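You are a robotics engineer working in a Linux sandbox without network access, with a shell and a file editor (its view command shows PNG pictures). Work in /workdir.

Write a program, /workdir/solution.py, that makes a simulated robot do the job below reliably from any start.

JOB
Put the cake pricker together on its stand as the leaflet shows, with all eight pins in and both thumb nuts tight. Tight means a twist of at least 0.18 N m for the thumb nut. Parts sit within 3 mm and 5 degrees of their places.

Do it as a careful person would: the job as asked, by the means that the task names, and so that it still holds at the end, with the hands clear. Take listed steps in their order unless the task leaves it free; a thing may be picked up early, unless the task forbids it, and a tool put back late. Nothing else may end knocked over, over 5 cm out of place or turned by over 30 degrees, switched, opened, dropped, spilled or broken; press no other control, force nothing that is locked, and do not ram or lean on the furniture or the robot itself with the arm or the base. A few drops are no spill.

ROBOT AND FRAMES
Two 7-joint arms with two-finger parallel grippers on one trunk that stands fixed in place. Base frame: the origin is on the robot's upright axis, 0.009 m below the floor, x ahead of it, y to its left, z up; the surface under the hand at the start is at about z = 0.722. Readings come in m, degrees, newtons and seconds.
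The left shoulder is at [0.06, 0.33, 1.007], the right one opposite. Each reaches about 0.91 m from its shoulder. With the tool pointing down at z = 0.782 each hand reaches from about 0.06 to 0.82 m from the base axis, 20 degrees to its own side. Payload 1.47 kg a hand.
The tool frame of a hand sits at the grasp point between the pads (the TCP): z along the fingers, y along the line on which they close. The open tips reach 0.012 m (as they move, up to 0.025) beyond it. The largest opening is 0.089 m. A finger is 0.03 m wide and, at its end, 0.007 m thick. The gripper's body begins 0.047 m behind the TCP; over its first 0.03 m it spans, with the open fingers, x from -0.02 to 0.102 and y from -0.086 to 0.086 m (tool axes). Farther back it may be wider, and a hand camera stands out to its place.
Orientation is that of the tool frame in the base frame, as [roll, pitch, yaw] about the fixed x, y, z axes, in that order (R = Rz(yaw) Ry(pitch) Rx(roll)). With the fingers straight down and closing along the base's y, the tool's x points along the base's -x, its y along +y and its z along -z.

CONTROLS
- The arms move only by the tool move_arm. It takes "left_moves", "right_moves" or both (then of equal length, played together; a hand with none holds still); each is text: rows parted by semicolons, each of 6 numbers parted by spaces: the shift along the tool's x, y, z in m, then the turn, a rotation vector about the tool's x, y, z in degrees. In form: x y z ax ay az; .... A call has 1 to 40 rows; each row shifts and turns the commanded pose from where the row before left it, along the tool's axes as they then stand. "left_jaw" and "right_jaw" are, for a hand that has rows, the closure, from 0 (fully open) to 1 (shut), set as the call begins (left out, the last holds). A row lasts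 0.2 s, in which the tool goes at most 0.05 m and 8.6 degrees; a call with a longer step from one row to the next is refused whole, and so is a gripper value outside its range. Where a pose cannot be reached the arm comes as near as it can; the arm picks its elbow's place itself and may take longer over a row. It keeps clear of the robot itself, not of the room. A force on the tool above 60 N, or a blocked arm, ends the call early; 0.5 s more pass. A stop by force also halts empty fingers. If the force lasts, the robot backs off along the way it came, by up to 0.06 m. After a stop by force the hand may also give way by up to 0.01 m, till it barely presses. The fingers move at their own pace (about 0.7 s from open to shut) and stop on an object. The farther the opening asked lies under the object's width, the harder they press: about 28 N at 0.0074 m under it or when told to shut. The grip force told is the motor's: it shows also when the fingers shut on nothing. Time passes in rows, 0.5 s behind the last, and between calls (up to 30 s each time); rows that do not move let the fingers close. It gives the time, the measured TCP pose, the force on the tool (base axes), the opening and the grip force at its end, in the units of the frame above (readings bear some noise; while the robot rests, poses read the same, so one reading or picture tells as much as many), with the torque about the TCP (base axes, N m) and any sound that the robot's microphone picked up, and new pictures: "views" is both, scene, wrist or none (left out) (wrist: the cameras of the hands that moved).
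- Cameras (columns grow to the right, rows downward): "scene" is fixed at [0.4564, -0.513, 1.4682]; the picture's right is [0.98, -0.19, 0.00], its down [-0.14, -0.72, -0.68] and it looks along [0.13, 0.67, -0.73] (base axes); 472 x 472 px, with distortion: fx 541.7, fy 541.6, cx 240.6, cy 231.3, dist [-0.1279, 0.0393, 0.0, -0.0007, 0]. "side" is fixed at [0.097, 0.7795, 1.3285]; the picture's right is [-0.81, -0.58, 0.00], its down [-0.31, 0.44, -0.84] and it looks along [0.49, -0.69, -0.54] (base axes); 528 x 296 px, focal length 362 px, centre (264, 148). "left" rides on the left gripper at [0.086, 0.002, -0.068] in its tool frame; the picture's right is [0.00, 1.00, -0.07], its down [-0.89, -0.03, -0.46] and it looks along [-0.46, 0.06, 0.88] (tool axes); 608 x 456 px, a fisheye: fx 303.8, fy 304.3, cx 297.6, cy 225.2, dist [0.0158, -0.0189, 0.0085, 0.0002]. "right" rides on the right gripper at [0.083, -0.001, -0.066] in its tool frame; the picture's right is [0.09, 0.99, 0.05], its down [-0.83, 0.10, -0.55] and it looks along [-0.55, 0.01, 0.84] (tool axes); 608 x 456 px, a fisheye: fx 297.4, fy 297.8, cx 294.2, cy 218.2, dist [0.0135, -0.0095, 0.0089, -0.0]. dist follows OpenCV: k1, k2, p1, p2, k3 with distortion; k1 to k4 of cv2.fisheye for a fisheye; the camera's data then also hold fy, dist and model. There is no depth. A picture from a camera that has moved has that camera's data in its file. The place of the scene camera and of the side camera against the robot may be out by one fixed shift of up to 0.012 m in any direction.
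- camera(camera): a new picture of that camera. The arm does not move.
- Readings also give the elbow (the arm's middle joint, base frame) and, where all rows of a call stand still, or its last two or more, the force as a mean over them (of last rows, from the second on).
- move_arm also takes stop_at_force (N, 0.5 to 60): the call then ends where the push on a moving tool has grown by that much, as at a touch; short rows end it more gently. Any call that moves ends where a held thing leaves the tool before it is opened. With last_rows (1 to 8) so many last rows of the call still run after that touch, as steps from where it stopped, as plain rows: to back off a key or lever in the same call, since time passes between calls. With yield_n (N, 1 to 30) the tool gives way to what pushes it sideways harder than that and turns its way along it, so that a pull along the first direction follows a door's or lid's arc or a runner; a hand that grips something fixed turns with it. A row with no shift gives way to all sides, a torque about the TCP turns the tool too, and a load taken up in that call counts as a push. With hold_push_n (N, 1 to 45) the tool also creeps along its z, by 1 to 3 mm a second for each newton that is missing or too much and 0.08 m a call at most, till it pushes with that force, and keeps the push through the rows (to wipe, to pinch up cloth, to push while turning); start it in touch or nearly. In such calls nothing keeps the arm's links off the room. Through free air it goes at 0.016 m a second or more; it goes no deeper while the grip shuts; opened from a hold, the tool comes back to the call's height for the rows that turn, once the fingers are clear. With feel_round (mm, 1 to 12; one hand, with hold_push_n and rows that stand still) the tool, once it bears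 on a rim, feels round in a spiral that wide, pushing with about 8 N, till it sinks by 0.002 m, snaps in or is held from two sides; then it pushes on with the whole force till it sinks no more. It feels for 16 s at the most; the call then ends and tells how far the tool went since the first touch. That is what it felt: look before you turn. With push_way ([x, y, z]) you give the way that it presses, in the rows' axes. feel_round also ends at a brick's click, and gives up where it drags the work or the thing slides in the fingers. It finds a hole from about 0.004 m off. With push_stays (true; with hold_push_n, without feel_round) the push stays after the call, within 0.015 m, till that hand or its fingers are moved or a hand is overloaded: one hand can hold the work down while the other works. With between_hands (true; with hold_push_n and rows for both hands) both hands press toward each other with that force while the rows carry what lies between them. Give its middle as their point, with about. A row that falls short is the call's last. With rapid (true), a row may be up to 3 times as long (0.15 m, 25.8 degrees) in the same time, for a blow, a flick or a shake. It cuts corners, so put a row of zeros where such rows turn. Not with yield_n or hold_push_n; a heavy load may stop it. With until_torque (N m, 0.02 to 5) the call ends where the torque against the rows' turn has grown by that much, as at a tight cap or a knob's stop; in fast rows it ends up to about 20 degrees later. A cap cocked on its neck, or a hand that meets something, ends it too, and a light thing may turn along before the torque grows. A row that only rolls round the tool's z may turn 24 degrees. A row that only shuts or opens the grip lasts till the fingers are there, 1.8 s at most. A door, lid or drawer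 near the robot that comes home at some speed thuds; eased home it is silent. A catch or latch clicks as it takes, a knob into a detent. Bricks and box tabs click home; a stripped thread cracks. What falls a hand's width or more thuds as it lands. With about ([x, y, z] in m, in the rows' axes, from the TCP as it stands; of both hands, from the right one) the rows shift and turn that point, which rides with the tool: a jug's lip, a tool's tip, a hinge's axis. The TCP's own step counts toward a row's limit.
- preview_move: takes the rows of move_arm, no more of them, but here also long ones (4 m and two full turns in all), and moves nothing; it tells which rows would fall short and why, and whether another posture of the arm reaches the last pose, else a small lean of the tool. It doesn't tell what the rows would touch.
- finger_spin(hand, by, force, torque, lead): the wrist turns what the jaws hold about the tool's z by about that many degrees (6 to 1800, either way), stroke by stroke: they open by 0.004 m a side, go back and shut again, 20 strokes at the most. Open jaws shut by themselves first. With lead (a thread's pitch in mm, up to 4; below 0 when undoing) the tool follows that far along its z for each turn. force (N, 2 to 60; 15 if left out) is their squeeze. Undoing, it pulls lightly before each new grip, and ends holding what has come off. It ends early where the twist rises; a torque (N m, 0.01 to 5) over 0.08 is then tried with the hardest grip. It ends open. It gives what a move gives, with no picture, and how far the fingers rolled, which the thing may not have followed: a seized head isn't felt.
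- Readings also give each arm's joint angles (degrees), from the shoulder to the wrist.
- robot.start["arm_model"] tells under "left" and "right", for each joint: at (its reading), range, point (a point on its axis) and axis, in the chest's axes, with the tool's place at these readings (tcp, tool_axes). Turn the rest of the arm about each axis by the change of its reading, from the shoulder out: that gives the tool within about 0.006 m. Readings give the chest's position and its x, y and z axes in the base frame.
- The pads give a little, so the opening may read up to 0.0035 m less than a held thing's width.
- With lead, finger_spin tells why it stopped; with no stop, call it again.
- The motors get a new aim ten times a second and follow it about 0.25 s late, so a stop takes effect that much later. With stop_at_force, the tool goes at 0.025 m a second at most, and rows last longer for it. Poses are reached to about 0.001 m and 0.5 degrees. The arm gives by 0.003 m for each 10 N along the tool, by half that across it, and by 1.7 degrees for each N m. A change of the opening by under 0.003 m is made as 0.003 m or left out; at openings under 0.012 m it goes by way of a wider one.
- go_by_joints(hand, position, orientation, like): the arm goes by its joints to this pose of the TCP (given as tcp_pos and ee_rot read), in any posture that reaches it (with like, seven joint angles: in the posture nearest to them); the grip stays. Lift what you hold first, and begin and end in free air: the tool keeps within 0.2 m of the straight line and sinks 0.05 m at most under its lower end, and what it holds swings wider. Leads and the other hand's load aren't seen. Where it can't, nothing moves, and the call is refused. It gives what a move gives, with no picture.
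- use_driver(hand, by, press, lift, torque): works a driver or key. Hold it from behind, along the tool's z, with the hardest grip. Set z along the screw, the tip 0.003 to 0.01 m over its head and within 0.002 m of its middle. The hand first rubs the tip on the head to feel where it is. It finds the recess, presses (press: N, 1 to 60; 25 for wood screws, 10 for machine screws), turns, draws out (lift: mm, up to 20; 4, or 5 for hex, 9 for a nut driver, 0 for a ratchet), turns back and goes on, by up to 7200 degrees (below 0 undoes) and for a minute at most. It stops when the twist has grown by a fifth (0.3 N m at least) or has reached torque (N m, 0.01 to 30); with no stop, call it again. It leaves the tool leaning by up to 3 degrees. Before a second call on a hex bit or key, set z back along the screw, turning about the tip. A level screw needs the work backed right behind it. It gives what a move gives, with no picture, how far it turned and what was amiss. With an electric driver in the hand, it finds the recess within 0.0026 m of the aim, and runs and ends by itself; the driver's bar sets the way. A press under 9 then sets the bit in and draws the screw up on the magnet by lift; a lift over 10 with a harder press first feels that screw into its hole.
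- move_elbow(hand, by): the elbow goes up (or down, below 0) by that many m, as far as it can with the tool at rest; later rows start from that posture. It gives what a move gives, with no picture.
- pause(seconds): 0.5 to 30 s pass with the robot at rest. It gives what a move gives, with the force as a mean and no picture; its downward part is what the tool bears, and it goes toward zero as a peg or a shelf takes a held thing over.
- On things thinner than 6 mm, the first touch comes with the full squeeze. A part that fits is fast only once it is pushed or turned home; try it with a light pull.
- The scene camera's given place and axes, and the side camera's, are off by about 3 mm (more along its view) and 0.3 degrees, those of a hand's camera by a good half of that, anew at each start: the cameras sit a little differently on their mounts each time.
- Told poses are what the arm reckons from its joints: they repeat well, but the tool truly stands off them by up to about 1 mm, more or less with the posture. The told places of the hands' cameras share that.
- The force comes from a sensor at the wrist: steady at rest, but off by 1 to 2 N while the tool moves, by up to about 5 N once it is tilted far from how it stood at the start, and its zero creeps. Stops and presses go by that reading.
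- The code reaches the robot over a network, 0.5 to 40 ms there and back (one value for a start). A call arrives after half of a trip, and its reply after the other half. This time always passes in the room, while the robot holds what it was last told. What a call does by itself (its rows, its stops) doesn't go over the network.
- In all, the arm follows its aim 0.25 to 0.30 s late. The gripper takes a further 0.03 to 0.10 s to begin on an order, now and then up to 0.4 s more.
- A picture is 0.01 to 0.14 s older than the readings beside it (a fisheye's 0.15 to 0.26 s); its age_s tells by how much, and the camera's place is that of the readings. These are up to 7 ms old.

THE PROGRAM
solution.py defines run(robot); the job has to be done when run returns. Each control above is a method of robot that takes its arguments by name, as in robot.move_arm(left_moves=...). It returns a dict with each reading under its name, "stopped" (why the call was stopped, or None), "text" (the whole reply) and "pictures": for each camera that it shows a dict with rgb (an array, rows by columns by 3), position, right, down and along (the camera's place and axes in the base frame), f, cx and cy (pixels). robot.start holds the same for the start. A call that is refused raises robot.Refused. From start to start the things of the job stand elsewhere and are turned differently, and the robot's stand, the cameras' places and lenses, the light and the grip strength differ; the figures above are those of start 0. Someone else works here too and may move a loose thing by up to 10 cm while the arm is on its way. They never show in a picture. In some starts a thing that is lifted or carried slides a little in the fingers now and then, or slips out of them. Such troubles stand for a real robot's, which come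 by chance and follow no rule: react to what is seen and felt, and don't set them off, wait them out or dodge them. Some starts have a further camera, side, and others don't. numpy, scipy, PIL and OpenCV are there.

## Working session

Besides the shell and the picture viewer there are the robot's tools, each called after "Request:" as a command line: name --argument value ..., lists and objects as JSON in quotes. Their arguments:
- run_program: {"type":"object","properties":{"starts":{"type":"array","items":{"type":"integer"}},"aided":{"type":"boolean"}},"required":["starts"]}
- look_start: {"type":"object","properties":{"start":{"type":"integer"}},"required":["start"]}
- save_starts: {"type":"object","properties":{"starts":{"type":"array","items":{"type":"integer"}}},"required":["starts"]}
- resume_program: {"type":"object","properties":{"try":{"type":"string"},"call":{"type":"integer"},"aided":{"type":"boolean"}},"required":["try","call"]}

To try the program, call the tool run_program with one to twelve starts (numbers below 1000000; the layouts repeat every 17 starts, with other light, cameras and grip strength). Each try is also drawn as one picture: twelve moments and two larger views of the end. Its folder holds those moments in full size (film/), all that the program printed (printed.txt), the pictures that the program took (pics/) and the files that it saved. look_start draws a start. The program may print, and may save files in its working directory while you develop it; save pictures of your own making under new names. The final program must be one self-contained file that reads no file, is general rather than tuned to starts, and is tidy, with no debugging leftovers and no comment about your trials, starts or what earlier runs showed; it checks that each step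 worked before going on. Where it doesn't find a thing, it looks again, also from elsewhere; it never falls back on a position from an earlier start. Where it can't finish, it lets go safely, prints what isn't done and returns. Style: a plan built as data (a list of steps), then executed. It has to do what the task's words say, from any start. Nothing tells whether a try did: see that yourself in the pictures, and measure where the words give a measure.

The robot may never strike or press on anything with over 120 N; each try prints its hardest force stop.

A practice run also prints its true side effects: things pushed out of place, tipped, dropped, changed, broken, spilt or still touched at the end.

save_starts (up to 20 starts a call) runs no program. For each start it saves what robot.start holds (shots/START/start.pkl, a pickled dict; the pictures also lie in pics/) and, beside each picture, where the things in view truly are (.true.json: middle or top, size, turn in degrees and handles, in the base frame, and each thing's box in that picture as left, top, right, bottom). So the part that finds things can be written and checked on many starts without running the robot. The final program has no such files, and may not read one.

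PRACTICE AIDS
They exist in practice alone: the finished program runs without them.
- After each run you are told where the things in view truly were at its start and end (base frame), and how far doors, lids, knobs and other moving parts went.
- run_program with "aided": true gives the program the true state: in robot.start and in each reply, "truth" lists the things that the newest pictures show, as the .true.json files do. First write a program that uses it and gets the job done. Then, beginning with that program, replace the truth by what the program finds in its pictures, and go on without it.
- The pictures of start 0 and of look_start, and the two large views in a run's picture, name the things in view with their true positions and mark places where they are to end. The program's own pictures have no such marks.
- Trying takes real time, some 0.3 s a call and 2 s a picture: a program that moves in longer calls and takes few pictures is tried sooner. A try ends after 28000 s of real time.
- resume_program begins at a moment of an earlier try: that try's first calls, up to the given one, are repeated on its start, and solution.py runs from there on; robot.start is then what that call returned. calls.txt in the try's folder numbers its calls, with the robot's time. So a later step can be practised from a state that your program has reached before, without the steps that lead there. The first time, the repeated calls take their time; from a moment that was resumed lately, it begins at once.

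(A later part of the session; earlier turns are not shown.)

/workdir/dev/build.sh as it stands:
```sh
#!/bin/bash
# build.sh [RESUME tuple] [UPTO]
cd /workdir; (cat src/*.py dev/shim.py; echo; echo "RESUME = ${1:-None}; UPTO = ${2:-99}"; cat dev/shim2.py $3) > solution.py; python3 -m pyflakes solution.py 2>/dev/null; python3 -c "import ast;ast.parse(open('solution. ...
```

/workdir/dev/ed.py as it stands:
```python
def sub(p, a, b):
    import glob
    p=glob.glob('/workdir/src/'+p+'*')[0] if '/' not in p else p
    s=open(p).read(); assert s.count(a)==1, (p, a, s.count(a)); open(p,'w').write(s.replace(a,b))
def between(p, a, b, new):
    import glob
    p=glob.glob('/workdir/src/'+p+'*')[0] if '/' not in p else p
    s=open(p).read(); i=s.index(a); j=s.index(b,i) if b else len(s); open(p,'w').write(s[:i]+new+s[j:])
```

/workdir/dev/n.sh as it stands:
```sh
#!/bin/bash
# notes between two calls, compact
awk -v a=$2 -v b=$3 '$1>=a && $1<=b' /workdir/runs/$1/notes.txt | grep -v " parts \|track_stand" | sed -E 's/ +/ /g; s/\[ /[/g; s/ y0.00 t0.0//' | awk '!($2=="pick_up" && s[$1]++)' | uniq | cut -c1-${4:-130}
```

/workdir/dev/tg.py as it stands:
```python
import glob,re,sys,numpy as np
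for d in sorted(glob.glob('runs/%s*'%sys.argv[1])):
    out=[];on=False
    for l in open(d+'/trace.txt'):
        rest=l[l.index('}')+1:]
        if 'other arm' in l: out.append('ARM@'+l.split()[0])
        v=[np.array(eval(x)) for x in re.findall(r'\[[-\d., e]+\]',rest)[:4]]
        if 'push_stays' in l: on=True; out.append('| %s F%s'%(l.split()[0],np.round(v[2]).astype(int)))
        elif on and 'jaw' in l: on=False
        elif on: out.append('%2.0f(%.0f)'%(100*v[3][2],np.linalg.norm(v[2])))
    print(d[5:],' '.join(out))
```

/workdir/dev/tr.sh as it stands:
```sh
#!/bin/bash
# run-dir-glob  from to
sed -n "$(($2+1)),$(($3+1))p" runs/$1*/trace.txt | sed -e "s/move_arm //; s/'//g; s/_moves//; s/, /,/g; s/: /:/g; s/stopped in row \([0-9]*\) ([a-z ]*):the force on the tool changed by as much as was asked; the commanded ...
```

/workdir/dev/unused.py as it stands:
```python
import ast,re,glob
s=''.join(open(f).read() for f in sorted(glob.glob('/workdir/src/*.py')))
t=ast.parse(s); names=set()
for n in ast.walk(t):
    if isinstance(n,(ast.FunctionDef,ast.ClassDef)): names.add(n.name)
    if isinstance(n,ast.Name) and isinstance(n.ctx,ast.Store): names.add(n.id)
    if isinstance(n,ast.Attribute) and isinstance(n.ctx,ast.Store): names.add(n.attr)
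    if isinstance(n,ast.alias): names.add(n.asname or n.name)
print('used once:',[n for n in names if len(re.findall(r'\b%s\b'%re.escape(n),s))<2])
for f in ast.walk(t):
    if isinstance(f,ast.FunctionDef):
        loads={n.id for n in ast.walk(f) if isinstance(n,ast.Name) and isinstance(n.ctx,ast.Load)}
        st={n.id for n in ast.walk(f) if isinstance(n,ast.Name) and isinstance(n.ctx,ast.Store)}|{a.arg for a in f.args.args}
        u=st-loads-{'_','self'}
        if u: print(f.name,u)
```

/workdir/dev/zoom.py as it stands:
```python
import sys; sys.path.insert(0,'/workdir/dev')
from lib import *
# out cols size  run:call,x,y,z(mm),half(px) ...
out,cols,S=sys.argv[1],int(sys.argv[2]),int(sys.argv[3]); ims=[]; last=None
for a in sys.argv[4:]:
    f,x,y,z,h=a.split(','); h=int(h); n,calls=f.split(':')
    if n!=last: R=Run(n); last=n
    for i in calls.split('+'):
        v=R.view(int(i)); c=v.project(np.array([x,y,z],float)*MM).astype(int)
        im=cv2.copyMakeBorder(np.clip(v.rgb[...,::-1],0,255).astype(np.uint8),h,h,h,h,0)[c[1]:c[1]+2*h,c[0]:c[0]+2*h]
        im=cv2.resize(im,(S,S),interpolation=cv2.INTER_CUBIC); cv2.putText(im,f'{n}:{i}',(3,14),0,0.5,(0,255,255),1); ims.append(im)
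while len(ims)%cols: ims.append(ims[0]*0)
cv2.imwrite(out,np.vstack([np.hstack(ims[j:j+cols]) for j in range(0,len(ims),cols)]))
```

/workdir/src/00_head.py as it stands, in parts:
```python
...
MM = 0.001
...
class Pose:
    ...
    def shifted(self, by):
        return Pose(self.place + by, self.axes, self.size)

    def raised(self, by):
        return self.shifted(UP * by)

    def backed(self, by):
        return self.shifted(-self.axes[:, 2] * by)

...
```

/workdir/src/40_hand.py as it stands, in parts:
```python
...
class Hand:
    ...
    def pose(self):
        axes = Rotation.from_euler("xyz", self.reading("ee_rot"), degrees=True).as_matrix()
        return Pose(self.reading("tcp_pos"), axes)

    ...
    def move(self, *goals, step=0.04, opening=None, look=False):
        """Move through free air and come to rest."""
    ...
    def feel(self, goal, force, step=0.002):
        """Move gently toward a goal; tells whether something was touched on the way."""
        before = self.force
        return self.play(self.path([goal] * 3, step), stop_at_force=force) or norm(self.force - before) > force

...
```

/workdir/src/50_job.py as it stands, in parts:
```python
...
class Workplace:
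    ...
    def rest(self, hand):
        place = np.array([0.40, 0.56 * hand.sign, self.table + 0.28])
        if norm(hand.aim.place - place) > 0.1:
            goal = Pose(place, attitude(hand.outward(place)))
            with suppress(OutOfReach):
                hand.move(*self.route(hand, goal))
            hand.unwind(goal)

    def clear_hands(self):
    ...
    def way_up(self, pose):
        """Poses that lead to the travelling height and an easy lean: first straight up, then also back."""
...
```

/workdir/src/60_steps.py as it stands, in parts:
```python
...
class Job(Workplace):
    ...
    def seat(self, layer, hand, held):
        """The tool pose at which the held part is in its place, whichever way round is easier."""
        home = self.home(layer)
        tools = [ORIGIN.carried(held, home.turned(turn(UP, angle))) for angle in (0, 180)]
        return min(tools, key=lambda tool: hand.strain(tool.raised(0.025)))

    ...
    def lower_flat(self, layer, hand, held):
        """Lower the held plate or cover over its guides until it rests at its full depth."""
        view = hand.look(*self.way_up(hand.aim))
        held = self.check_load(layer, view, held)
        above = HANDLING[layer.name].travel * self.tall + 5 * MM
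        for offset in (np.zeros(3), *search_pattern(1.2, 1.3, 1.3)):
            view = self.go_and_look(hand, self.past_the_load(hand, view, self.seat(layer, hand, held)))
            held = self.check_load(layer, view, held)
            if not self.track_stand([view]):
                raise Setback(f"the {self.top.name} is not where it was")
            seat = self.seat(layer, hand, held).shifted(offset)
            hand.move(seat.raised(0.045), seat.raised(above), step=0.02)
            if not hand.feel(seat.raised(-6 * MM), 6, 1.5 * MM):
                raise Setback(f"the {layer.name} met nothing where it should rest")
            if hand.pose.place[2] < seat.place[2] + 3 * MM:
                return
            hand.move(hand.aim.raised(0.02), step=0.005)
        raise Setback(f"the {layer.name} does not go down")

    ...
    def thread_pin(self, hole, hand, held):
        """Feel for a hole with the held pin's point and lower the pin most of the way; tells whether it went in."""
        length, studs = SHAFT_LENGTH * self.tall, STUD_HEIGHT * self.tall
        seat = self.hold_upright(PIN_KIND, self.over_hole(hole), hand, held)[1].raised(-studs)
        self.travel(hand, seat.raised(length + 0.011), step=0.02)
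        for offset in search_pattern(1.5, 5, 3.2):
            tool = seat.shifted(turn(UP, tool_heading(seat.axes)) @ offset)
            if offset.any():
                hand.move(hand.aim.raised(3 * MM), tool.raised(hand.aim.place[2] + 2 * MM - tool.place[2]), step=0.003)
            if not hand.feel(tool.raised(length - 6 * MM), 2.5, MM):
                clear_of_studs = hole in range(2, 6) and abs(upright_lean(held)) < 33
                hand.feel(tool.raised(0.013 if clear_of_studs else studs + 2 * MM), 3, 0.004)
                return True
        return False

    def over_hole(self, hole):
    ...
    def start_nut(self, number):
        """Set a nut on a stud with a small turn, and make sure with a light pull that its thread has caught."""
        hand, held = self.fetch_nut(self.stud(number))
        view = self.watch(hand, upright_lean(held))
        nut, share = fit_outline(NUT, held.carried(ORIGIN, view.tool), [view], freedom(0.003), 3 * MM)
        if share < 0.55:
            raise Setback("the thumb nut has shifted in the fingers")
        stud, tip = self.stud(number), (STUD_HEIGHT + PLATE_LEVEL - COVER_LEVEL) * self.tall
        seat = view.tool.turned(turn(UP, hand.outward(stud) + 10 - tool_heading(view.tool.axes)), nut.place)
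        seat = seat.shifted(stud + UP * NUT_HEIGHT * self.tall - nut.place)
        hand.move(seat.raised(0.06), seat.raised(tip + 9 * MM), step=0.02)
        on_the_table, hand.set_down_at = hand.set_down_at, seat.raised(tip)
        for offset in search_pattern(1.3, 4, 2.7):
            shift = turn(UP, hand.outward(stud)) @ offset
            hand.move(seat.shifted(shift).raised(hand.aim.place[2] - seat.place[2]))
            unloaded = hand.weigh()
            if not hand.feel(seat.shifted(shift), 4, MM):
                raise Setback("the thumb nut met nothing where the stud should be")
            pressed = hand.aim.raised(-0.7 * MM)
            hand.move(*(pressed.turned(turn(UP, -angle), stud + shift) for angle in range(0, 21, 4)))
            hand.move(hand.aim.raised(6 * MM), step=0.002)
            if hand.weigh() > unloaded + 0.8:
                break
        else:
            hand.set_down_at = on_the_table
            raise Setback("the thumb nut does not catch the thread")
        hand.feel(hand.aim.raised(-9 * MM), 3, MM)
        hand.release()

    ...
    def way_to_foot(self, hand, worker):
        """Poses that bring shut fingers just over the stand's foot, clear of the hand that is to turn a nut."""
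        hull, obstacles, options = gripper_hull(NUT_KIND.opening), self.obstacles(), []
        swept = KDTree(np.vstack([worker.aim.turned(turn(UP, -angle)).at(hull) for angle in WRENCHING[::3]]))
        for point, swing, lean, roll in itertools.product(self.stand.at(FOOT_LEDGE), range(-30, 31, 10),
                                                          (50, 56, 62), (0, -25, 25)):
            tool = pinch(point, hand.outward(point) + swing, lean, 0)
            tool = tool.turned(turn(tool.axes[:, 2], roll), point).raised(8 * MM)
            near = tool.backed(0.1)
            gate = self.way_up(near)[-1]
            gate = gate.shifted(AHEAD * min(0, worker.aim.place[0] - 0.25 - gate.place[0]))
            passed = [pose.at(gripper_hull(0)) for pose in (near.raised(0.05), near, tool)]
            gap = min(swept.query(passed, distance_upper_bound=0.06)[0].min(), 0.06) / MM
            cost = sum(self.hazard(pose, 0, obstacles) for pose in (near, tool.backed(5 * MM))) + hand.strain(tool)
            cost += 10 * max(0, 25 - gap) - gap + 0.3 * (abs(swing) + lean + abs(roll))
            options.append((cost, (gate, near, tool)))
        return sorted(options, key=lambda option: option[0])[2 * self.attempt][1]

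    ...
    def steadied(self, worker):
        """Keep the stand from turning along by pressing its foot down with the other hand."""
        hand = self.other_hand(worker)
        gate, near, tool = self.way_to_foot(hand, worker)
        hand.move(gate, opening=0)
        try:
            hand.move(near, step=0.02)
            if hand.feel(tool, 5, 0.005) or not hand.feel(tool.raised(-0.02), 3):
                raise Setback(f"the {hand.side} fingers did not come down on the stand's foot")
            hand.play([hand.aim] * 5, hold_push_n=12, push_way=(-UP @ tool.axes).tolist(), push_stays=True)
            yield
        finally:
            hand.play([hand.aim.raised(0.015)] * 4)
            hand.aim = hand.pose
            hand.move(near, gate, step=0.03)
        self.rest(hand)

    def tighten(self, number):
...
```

```bash
cd /workdir/dev; python3 - <<'EOF'
from ed import *
sub('60','if not hand.feel(seat.raised(-6 * MM), 6, 1.5 * MM):','if not hand.feel(seat.raised(-0.012), 6, 1.5 * MM):')
sub('60','if hand.pose.place[2] < seat.place[2] + 3 * MM:','if hand.pose.place[2] < seat.place[2] + 4.5 * MM:')
sub('60','if not hand.feel(seat.shifted(shift), 4, MM):','if not hand.feel(seat.shifted(shift).raised(-6 * MM), 4, MM):')
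sub('60','not hand.feel(tool.raised(-0.02), 3):','not hand.feel(tool.raised(-0.024), 3):')
sub('60','''                hand.feel(tool.raised(0.013 if clear_of_studs else studs + 2 * MM), 3, 0.004)
                return True
''','''                hand.feel(tool.raised(0.013 if clear_of_studs else studs + 2 * MM), 3, 0.004)
                if hand.pose.place[2] < tool.place[2] + length - 7 * MM:
                    return True
''')
EOF
cd ..; python3 - <<'EOF'
import glob,re,pickle,numpy as np
allv=[];n=[]
for d in sorted(glob.glob('runs/04[57]_*')):
    L=[l for l in open(d+'/trace.txt') if 'move_arm' in l]
    z=[eval(re.findall(r'\[[-\d., e]+\]',l[l.index('}')+1:])[0])[2] for l in L]
    c=0
    for i,l in enumerate(L):
        if "'stop_at_force': 2.5" in l:
            c+=1
            if "'stop_at_force': 3" in L[i+1]: allv.append((round(1000*(z[i]-z[i+1]),1),d[5:],l.split()[0],'stopped' in L[i+1])); n.append(c); c=0
print(sorted(allv)[:6], len(allv), np.bincount(n))
EOF
python3 dev/unused.py; awk 'length>120 {print FILENAME": "FNR}' src/*.py; dev/build.sh None 99
```

```text
[(13.2, '045_start13', '92', False), (13.3, '047_start34', '71', False), (13.6, '047_start34', '85', False), (13.7, '045_start13', '40', False), (14.0, '045_start12', '86', False), (14.0, '045_start13', '132', False)] 112 [  0 101   2   7   0   0   1   0   0   0   0   0   0   0   0   0   0   0
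   0   1]
used once: []
```

```bash
cd /workdir; sed -i 's/tool.place\[2\] + length - 7 \* MM/tool.place[2] + length - 0.01/' src/60_steps.py; dev/build.sh None 99; grep -n "length - 0.01" solution.py
```

```text
1723:                if hand.pose.place[2] < tool.place[2] + length - 0.01:
```

Request:
run_program --starts '[41,42,43,44,45,47,49,50]'

```text
start 41: the program ran to its end; ended at 948 s after 313 calls; force stops 0; side effects: none; picture: runs/051_start41/film.png
truly, at the start (base frame, m): pricker stand middle [0.613, 0.169, 0.743], turned -87.0 degrees; pin plate middle [0.535, 0.411, 0.743], turned -96.0 degrees; pricker pin middle [0.657, -0.013, 0.746], turned -29.0 degrees; pricker pin middle [0.66, -0.052, 0.746], turned 122.0 degrees; pricker pin middle [0.664, -0.09, 0.746], turned -19.0 degrees; pricker pin middle [0.667, -0.147, 0.746], turned 144.0 degrees; pricker pin middle [0.608, -0.017, 0.746], turned -160.0 degrees; pricker pin middle [0.596, -0.077, 0.746], turned 3.0 degrees; pricker pin middle [0.615, -0.095, 0.746], turned 121.0 degrees; pricker pin middle [0.619, -0.133, 0.746], turned -85.0 degrees; pricker cover middle [0.642, 0.433, 0.749], turned 78.0 degrees; thumb nut middle [0.596, -0.208, 0.715], turned -69.0 degrees; thumb nut middle [0.735, 0.077, 0.715], turned 133.0 degrees; pin board middle [0.633, -0.074, 0.736], turned -85.0 degrees; plate board middle [0.59, 0.403, 0.717], turned -85.0 degrees
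truly, at the end (base frame, m): pricker stand middle [0.613, 0.169, 0.743], turned -87.0 degrees; pin plate middle [0.613, 0.169, 0.782], turned 92.0 degrees; pricker pin middle [0.629, 0.214, 0.754], turned 47.0 degrees; pricker cover middle [0.614, 0.169, 0.806], turned 92.0 degrees; thumb nut middle [0.616, 0.103, 0.797], turned 54.0 degrees; thumb nut middle [0.611, 0.235, 0.797], turned -54.0 degrees; plate board middle [0.59, 0.403, 0.717], turned -85.0 degrees
Thumb nut 1 took a twist of 0.29 N m.
Thumb nut 2 took a twist of 0.29 N m.
The cake pricker is put together.

start 42: the program ran to its end; ended at 1274 s after 405 calls; force stops 0; side effects: none; picture: runs/051_start42/film.png
truly, at the start (base frame, m): pricker stand middle [0.631, 0.156, 0.79], turned -85.0 degrees; pin plate middle [0.564, 0.423, 0.792], turned 165.0 degrees; pricker pin middle [0.692, -0.019, 0.793], turned 67.0 degrees; pricker pin middle [0.681, -0.075, 0.793], turned -20.0 degrees; pricker pin middle [0.686, -0.113, 0.793], turned -89.0 degrees; pricker pin middle [0.69, -0.152, 0.793], turned 19.0 degrees; pricker pin middle [0.629, -0.041, 0.793], turned -89.0 degrees; pricker pin middle [0.633, -0.08, 0.793], turned -132.0 degrees; pricker pin middle [0.622, -0.132, 0.793], turned 60.0 degrees; pricker pin middle [0.623, -0.172, 0.791], turned 72.0 degrees; pricker cover middle [0.68, 0.501, 0.799], turned 131.0 degrees; thumb nut middle [0.719, 0.208, 0.762], turned 54.0 degrees; thumb nut middle [0.899, -0.169, 0.762], turned -31.0 degrees; pin board middle [0.655, -0.097, 0.783], turned -84.0 degrees
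truly, at the end (base frame, m): pricker stand middle [0.638, 0.159, 0.79], turned -87.0 degrees; pin plate middle [0.638, 0.16, 0.828], turned 93.0 degrees; pricker pin middle [0.62, 0.174, 0.801], turned -42.0 degrees; pricker pin middle [0.622, 0.144, 0.801], turned -72.0 degrees; pricker pin middle [0.619, 0.203, 0.801], turned -138.0 degrees; pricker cover middle [0.637, 0.159, 0.853], turned 93.0 degrees; thumb nut middle [0.634, 0.226, 0.843], turned 159.0 degrees; thumb nut middle [0.641, 0.094, 0.843], turned 105.0 degrees; plate board middle [0.618, 0.468, 0.765], turned -48.0 degrees
Could not put pin 4 into the back row: the left hand was stopped: stopped in row 4 (left hand): the held thing left the tool; the commanded pose is now the measured one.
   (call 68)
Could not put pin 4 into the back row: the right hand did not get a proper hold of the pin.
   (call 108)
Thumb nut 1 took a twist of 0.33 N m.
Thumb nut 2 took a twist of 0.28 N m.
The cake pricker is put together.

start 43: the program ran to its end; ended at 1029 s after 332 calls; force stops 0; side effects: none; picture: runs/051_start43/film.png
truly, at the start (base frame, m): pricker stand middle [0.684, 0.073, 0.824], turned -115.0 degrees; pin plate middle [0.599, 0.359, 0.823], turned 82.0 degrees; pricker pin middle [0.69, -0.166, 0.827], turned -107.0 degrees; pricker pin middle [0.685, -0.206, 0.827], turned 133.0 degrees; pricker pin middle [0.679, -0.246, 0.827], turned -77.0 degrees; pricker pin middle [0.673, -0.286, 0.827], turned -126.0 degrees; pricker pin middle [0.64, -0.159, 0.827], turned -171.0 degrees; pricker pin middle [0.635, -0.199, 0.827], turned -98.0 degrees; pricker pin middle [0.629, -0.239, 0.827], turned -98.0 degrees; pricker pin middle [0.604, -0.285,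 0.827], turned -81.0 degrees; pricker cover middle [0.733, 0.328, 0.826], turned -144.0 degrees; thumb nut middle [0.719, -0.386, 0.793], turned 114.0 degrees; thumb nut middle [0.414, -0.089, 0.793], turned -115.0 degrees; pin board middle [0.652, -0.222, 0.817], turned -98.0 degrees
truly, at the end (base frame, m): pricker stand middle [0.685, 0.072, 0.824], turned -116.0 degrees; pin plate middle [0.685, 0.072, 0.866], turned 64.0 degrees; pricker cover middle [0.684, 0.071, 0.893], turned -116.0 degrees; thumb nut middle [0.655, 0.01, 0.882], turned 152.0 degrees; thumb nut middle [0.714, 0.133, 0.882], turned -78.0 degrees; plate board middle [0.665, 0.348, 0.795], turned -102.0 degrees
Thumb nut 1 took a twist of 0.32 N m.
Could not tighten thumb nut 2: the right hand did not reach its pose.
   (call 284)
Thumb nut 2 took a twist of 0.31 N m.
The cake pricker is put together.

start 44: the program ran to its end; ended at 1605 s after 528 calls; force stops 0; side effects: none; picture: runs/051_start44/film.png
truly, at the start (base frame, m): pricker stand middle [0.653, 0.155, 0.742], turned -100.0 degrees; pin plate middle [0.591, 0.439, 0.742], turned -100.0 degrees; pricker pin middle [0.661, -0.017, 0.746], turned -100.0 degrees; pricker pin middle [0.654, -0.056, 0.746], turned -143.0 degrees; pricker pin middle [0.648, -0.094, 0.746], turned -132.0 degrees; pricker pin middle [0.637, -0.149, 0.746], turned -141.0 degrees; pricker pin middle [0.613, -0.009, 0.746], turned -100.0 degrees; pricker pin middle [0.606, -0.048, 0.746], turned -16.0 degrees; pricker pin middle [0.6, -0.086, 0.746], turned -42.0 degrees; pricker pin middle [0.594, -0.124, 0.746], turned 43.0 degrees; pricker cover middle [0.705, 0.444, 0.749], turned 56.0 degrees; thumb nut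 middle [0.756, 0.212, 0.714], turned -86.0 degrees; thumb nut middle [0.678, -0.107, 0.722], turned 28.0 degrees; pin board middle [0.622, -0.07, 0.736], turned -100.0 degrees
truly, at the end (base frame, m): pricker stand middle [0.652, 0.158, 0.742], turned -101.0 degrees; pin plate middle [0.652, 0.158, 0.781], turned 79.0 degrees; pricker cover middle [0.653, 0.159, 0.806], turned 79.0 degrees; thumb nut middle [0.665, 0.223, 0.796], turned -171.0 degrees; thumb nut middle [0.64, 0.093, 0.796], turned 55.0 degrees; plate board middle [0.662, 0.44, 0.716], turned -100.0 degrees
Could not put pin 1 into the back row: the left hand was stopped: stopped in row 12 (left hand): the held thing left the tool; the commanded pose is now the measured one.
   (call 29)
Could not screw on thumb nut 2: the thumb nut is not where it was.
   (call 243)
Could not screw on thumb nut 2: the thumb nut is not where it was.
   (call 267)
Could not screw on thumb nut 2: the thumb nut is not where it was.
   (call 289)
Could not screw on thumb nut 2: the thumb nut is not where it was.
   (call 329)
Could not screw on thumb nut 2: the thumb nut is not where it was.
   (call 373)
Thumb nut 1 took a twist of 0.31 N m.
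Thumb nut 2 took a twist of 0.26 N m.
The cake pricker is put together.

start 45: the program ran to its end; ended at 954 s after 313 calls; force stops 0; side effects: none; picture: runs/051_start45/film.png
truly, at the start (base frame, m): pricker stand middle [0.708, 0.035, 0.737], turned -95.0 degrees; pin plate middle [0.636, 0.327, 0.738], turned -57.0 degrees; pricker pin middle [0.697, -0.169, 0.74], turned -74.0 degrees; pricker pin middle [0.692, -0.204, 0.74], turned -26.0 degrees; pricker pin middle [0.687, -0.24, 0.74], turned -70.0 degrees; pricker pin middle [0.64, -0.117, 0.738], turned 104.0 degrees; pricker pin middle [0.653, -0.162, 0.74], turned 113.0 degrees; pricker pin middle [0.629, -0.187, 0.738], turned 75.0 degrees; pricker pin middle [0.642, -0.233, 0.74], turned -99.0 degrees; pricker cover middle [0.736, 0.353, 0.745], turned 137.0 degrees; thumb nut middle [0.639, -0.329, 0.708], turned 167.0 degrees; thumb nut middle [0.577, -0.304, 0.708], turned 174.0 degrees; pin board middle [0.668, -0.182, 0.73], turned -99.0 degrees
truly, at the end (base frame, m): pricker stand middle [0.708, 0.034, 0.737], turned -95.0 degrees; pin plate middle [0.708, 0.035, 0.777], turned -95.0 degrees; pricker pin middle [0.692, 0.023, 0.749], turned -145.0 degrees; pricker pin middle [0.694, 0.05, 0.749], turned -9.0 degrees; pricker pin middle [0.696, 0.076, 0.749], turned -36.0 degrees; pricker pin middle [0.719, -0.007, 0.749], turned 129.0 degrees; pricker pin middle [0.722, 0.02, 0.749], turned -78.0 degrees; pricker cover middle [0.708, 0.035, 0.802], turned 85.0 degrees; thumb nut middle [0.703, -0.026, 0.792], turned 65.0 degrees; thumb nut middle [0.714, 0.095, 0.792], turned 89.0 degrees
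Could not screw on thumb nut 2: the thumb nut is not where it was.
   (call 194)
Thumb nut 1 took a twist of 0.30 N m.
Thumb nut 2 took a twist of 0.32 N m.
The cake pricker is put together.

start 47: the program ran to its end; ended at 885 s after 294 calls; force stops 0; side effects: none; picture: runs/051_start47/film.png
truly, at the start (base frame, m): pricker stand middle [0.683, 0.267, 0.736], turned -91.0 degrees; pin plate middle [0.547, 0.506, 0.738], turned 93.0 degrees; pricker pin middle [0.664, 0.057, 0.74], turned -73.0 degrees; pricker pin middle [0.674, 0.023, 0.74], turned -137.0 degrees; pricker pin middle [0.684, -0.011, 0.74], turned 26.0 degrees; pricker pin middle [0.695, -0.045, 0.74], turned 148.0 degrees; pricker pin middle [0.621, 0.044, 0.74], turned -178.0 degrees; pricker pin middle [0.613, 0.016, 0.74], turned 1.0 degrees; pricker pin middle [0.625, -0.04, 0.738], turned 47.0 degrees; pricker pin middle [0.652, -0.058, 0.74], turned -73.0 degrees; pricker cover middle [0.629, 0.517, 0.745], turned -102.0 degrees; thumb nut middle [0.742, -0.219, 0.71], turned 11.0 degrees; thumb nut middle [0.521, -0.054, 0.71], turned -60.0 degrees; pin board middle [0.654, -0.002, 0.73], turned -73.0 degrees; plate board middle [0.577, 0.526, 0.713], turned -85.0 degrees
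truly, at the end (base frame, m): pricker stand middle [0.684, 0.268, 0.736], turned -91.0 degrees; pin plate middle [0.684, 0.268, 0.773], turned -91.0 degrees; pricker pin middle [0.669, 0.308, 0.747], turned -35.0 degrees; pricker pin middle [0.668, 0.255, 0.747], turned 73.0 degrees; pricker pin middle [0.7, 0.308, 0.747], turned 85.0 degrees; pricker pin middle [0.669, 0.282, 0.747], turned -45.0 degrees; pricker cover middle [0.684, 0.268, 0.796], turned -91.0 degrees; thumb nut middle [0.682, 0.207, 0.787], turned 170.0 degrees; thumb nut middle [0.685, 0.328, 0.787], turned 106.0 degrees; plate board middle [0.577, 0.526, 0.713], turned -85.0 degrees
Thumb nut 1 took a twist of 0.31 N m.
Thumb nut 2 took a twist of 0.29 N m.
The cake pricker is put together.

start 49: the program ran to its end; ended at 1014 s after 299 calls; force stops 0; side effects: none; picture: runs/051_start49/film.png
truly, at the start (base frame, m): pricker stand middle [0.708, 0.057, 0.749], turned -102.0 degrees; pin plate middle [0.686, 0.346, 0.749], turned 96.0 degrees; pricker pin middle [0.679, -0.141, 0.752], turned 168.0 degrees; pricker pin middle [0.682, -0.179, 0.752], turned 16.0 degrees; pricker pin middle [0.685, -0.218, 0.752], turned 16.0 degrees; pricker pin middle [0.677, -0.273, 0.752], turned -17.0 degrees; pricker pin middle [0.631, -0.144, 0.752], turned 43.0 degrees; pricker pin middle [0.634, -0.183, 0.752], turned -68.0 degrees; pricker pin middle [0.637, -0.221, 0.752], turned -86.0 degrees; pricker pin middle [0.624, -0.267, 0.752], turned -41.0 degrees; pricker cover middle [0.777, 0.3, 0.756], turned -105.0 degrees; thumb nut middle [0.602, -0.286, 0.728], turned -23.0 degrees; thumb nut middle [0.588, -0.148, 0.728], turned 167.0 degrees; pin board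 middle [0.655, -0.2, 0.742], turned -86.0 degrees
truly, at the end (base frame, m): pricker stand middle [0.707, 0.053, 0.749], turned -103.0 degrees; pin plate middle [0.708, 0.054, 0.789], turned 77.0 degrees; pricker cover middle [0.708, 0.054, 0.815], turned -104.0 degrees; thumb nut middle [0.692, -0.01, 0.805], turned 145.0 degrees; thumb nut middle [0.723, 0.117, 0.805], turned -61.0 degrees
Thumb nut 1 took a twist of 0.29 N m.
Thumb nut 2 took a twist of 0.29 N m.
The cake pricker is put together.

start 50: the program ran to its end; ended at 1074 s after 310 calls; force stops 0; side effects: none; picture: runs/051_start50/film.png
truly, at the start (base frame, m): pricker stand middle [0.622, 0.081, 0.811], turned -104.0 degrees; pin plate middle [0.596, 0.361, 0.813], turned 81.0 degrees; pricker pin middle [0.64, -0.104, 0.815], turned 120.0 degrees; pricker pin middle [0.634, -0.143, 0.815], turned 174.0 degrees; pricker pin middle [0.628, -0.182, 0.815], turned -99.0 degrees; pricker pin middle [0.623, -0.222, 0.815], turned -98.0 degrees; pricker pin middle [0.591, -0.096, 0.815], turned -33.0 degrees; pricker pin middle [0.585, -0.136, 0.815], turned -3.0 degrees; pricker pin middle [0.579, -0.175, 0.815], turned 79.0 degrees; pricker pin middle [0.574, -0.236, 0.813], turned -29.0 degrees; pricker cover middle [0.692, 0.378, 0.82], turned 96.0 degrees; thumb nut middle [0.724, -0.013, 0.784], turned -98.0 degrees; thumb nut middle [0.844, -0.208, 0.784], turned -100.0 degrees; pin board middle [0.602, -0.158, 0.805], turned -98.0 degrees; plate board middle [0.66, 0.374, 0.787], turned -87.0 degrees
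truly, at the end (base frame, m): pricker stand middle [0.622, 0.083, 0.811], turned -104.0 degrees; pin plate middle [0.622, 0.083, 0.85], turned -104.0 degrees; pricker cover middle [0.623, 0.083, 0.875], turned 76.0 degrees; thumb nut middle [0.639, 0.149, 0.865], turned 160.0 degrees; thumb nut middle [0.606, 0.018, 0.865], turned 158.0 degrees; plate board middle [0.66, 0.374, 0.787], turned -87.0 degrees
Thumb nut 1 took a twist of 0.29 N m.
Thumb nut 2 took a twist of 0.31 N m.
The cake pricker is put together.
```

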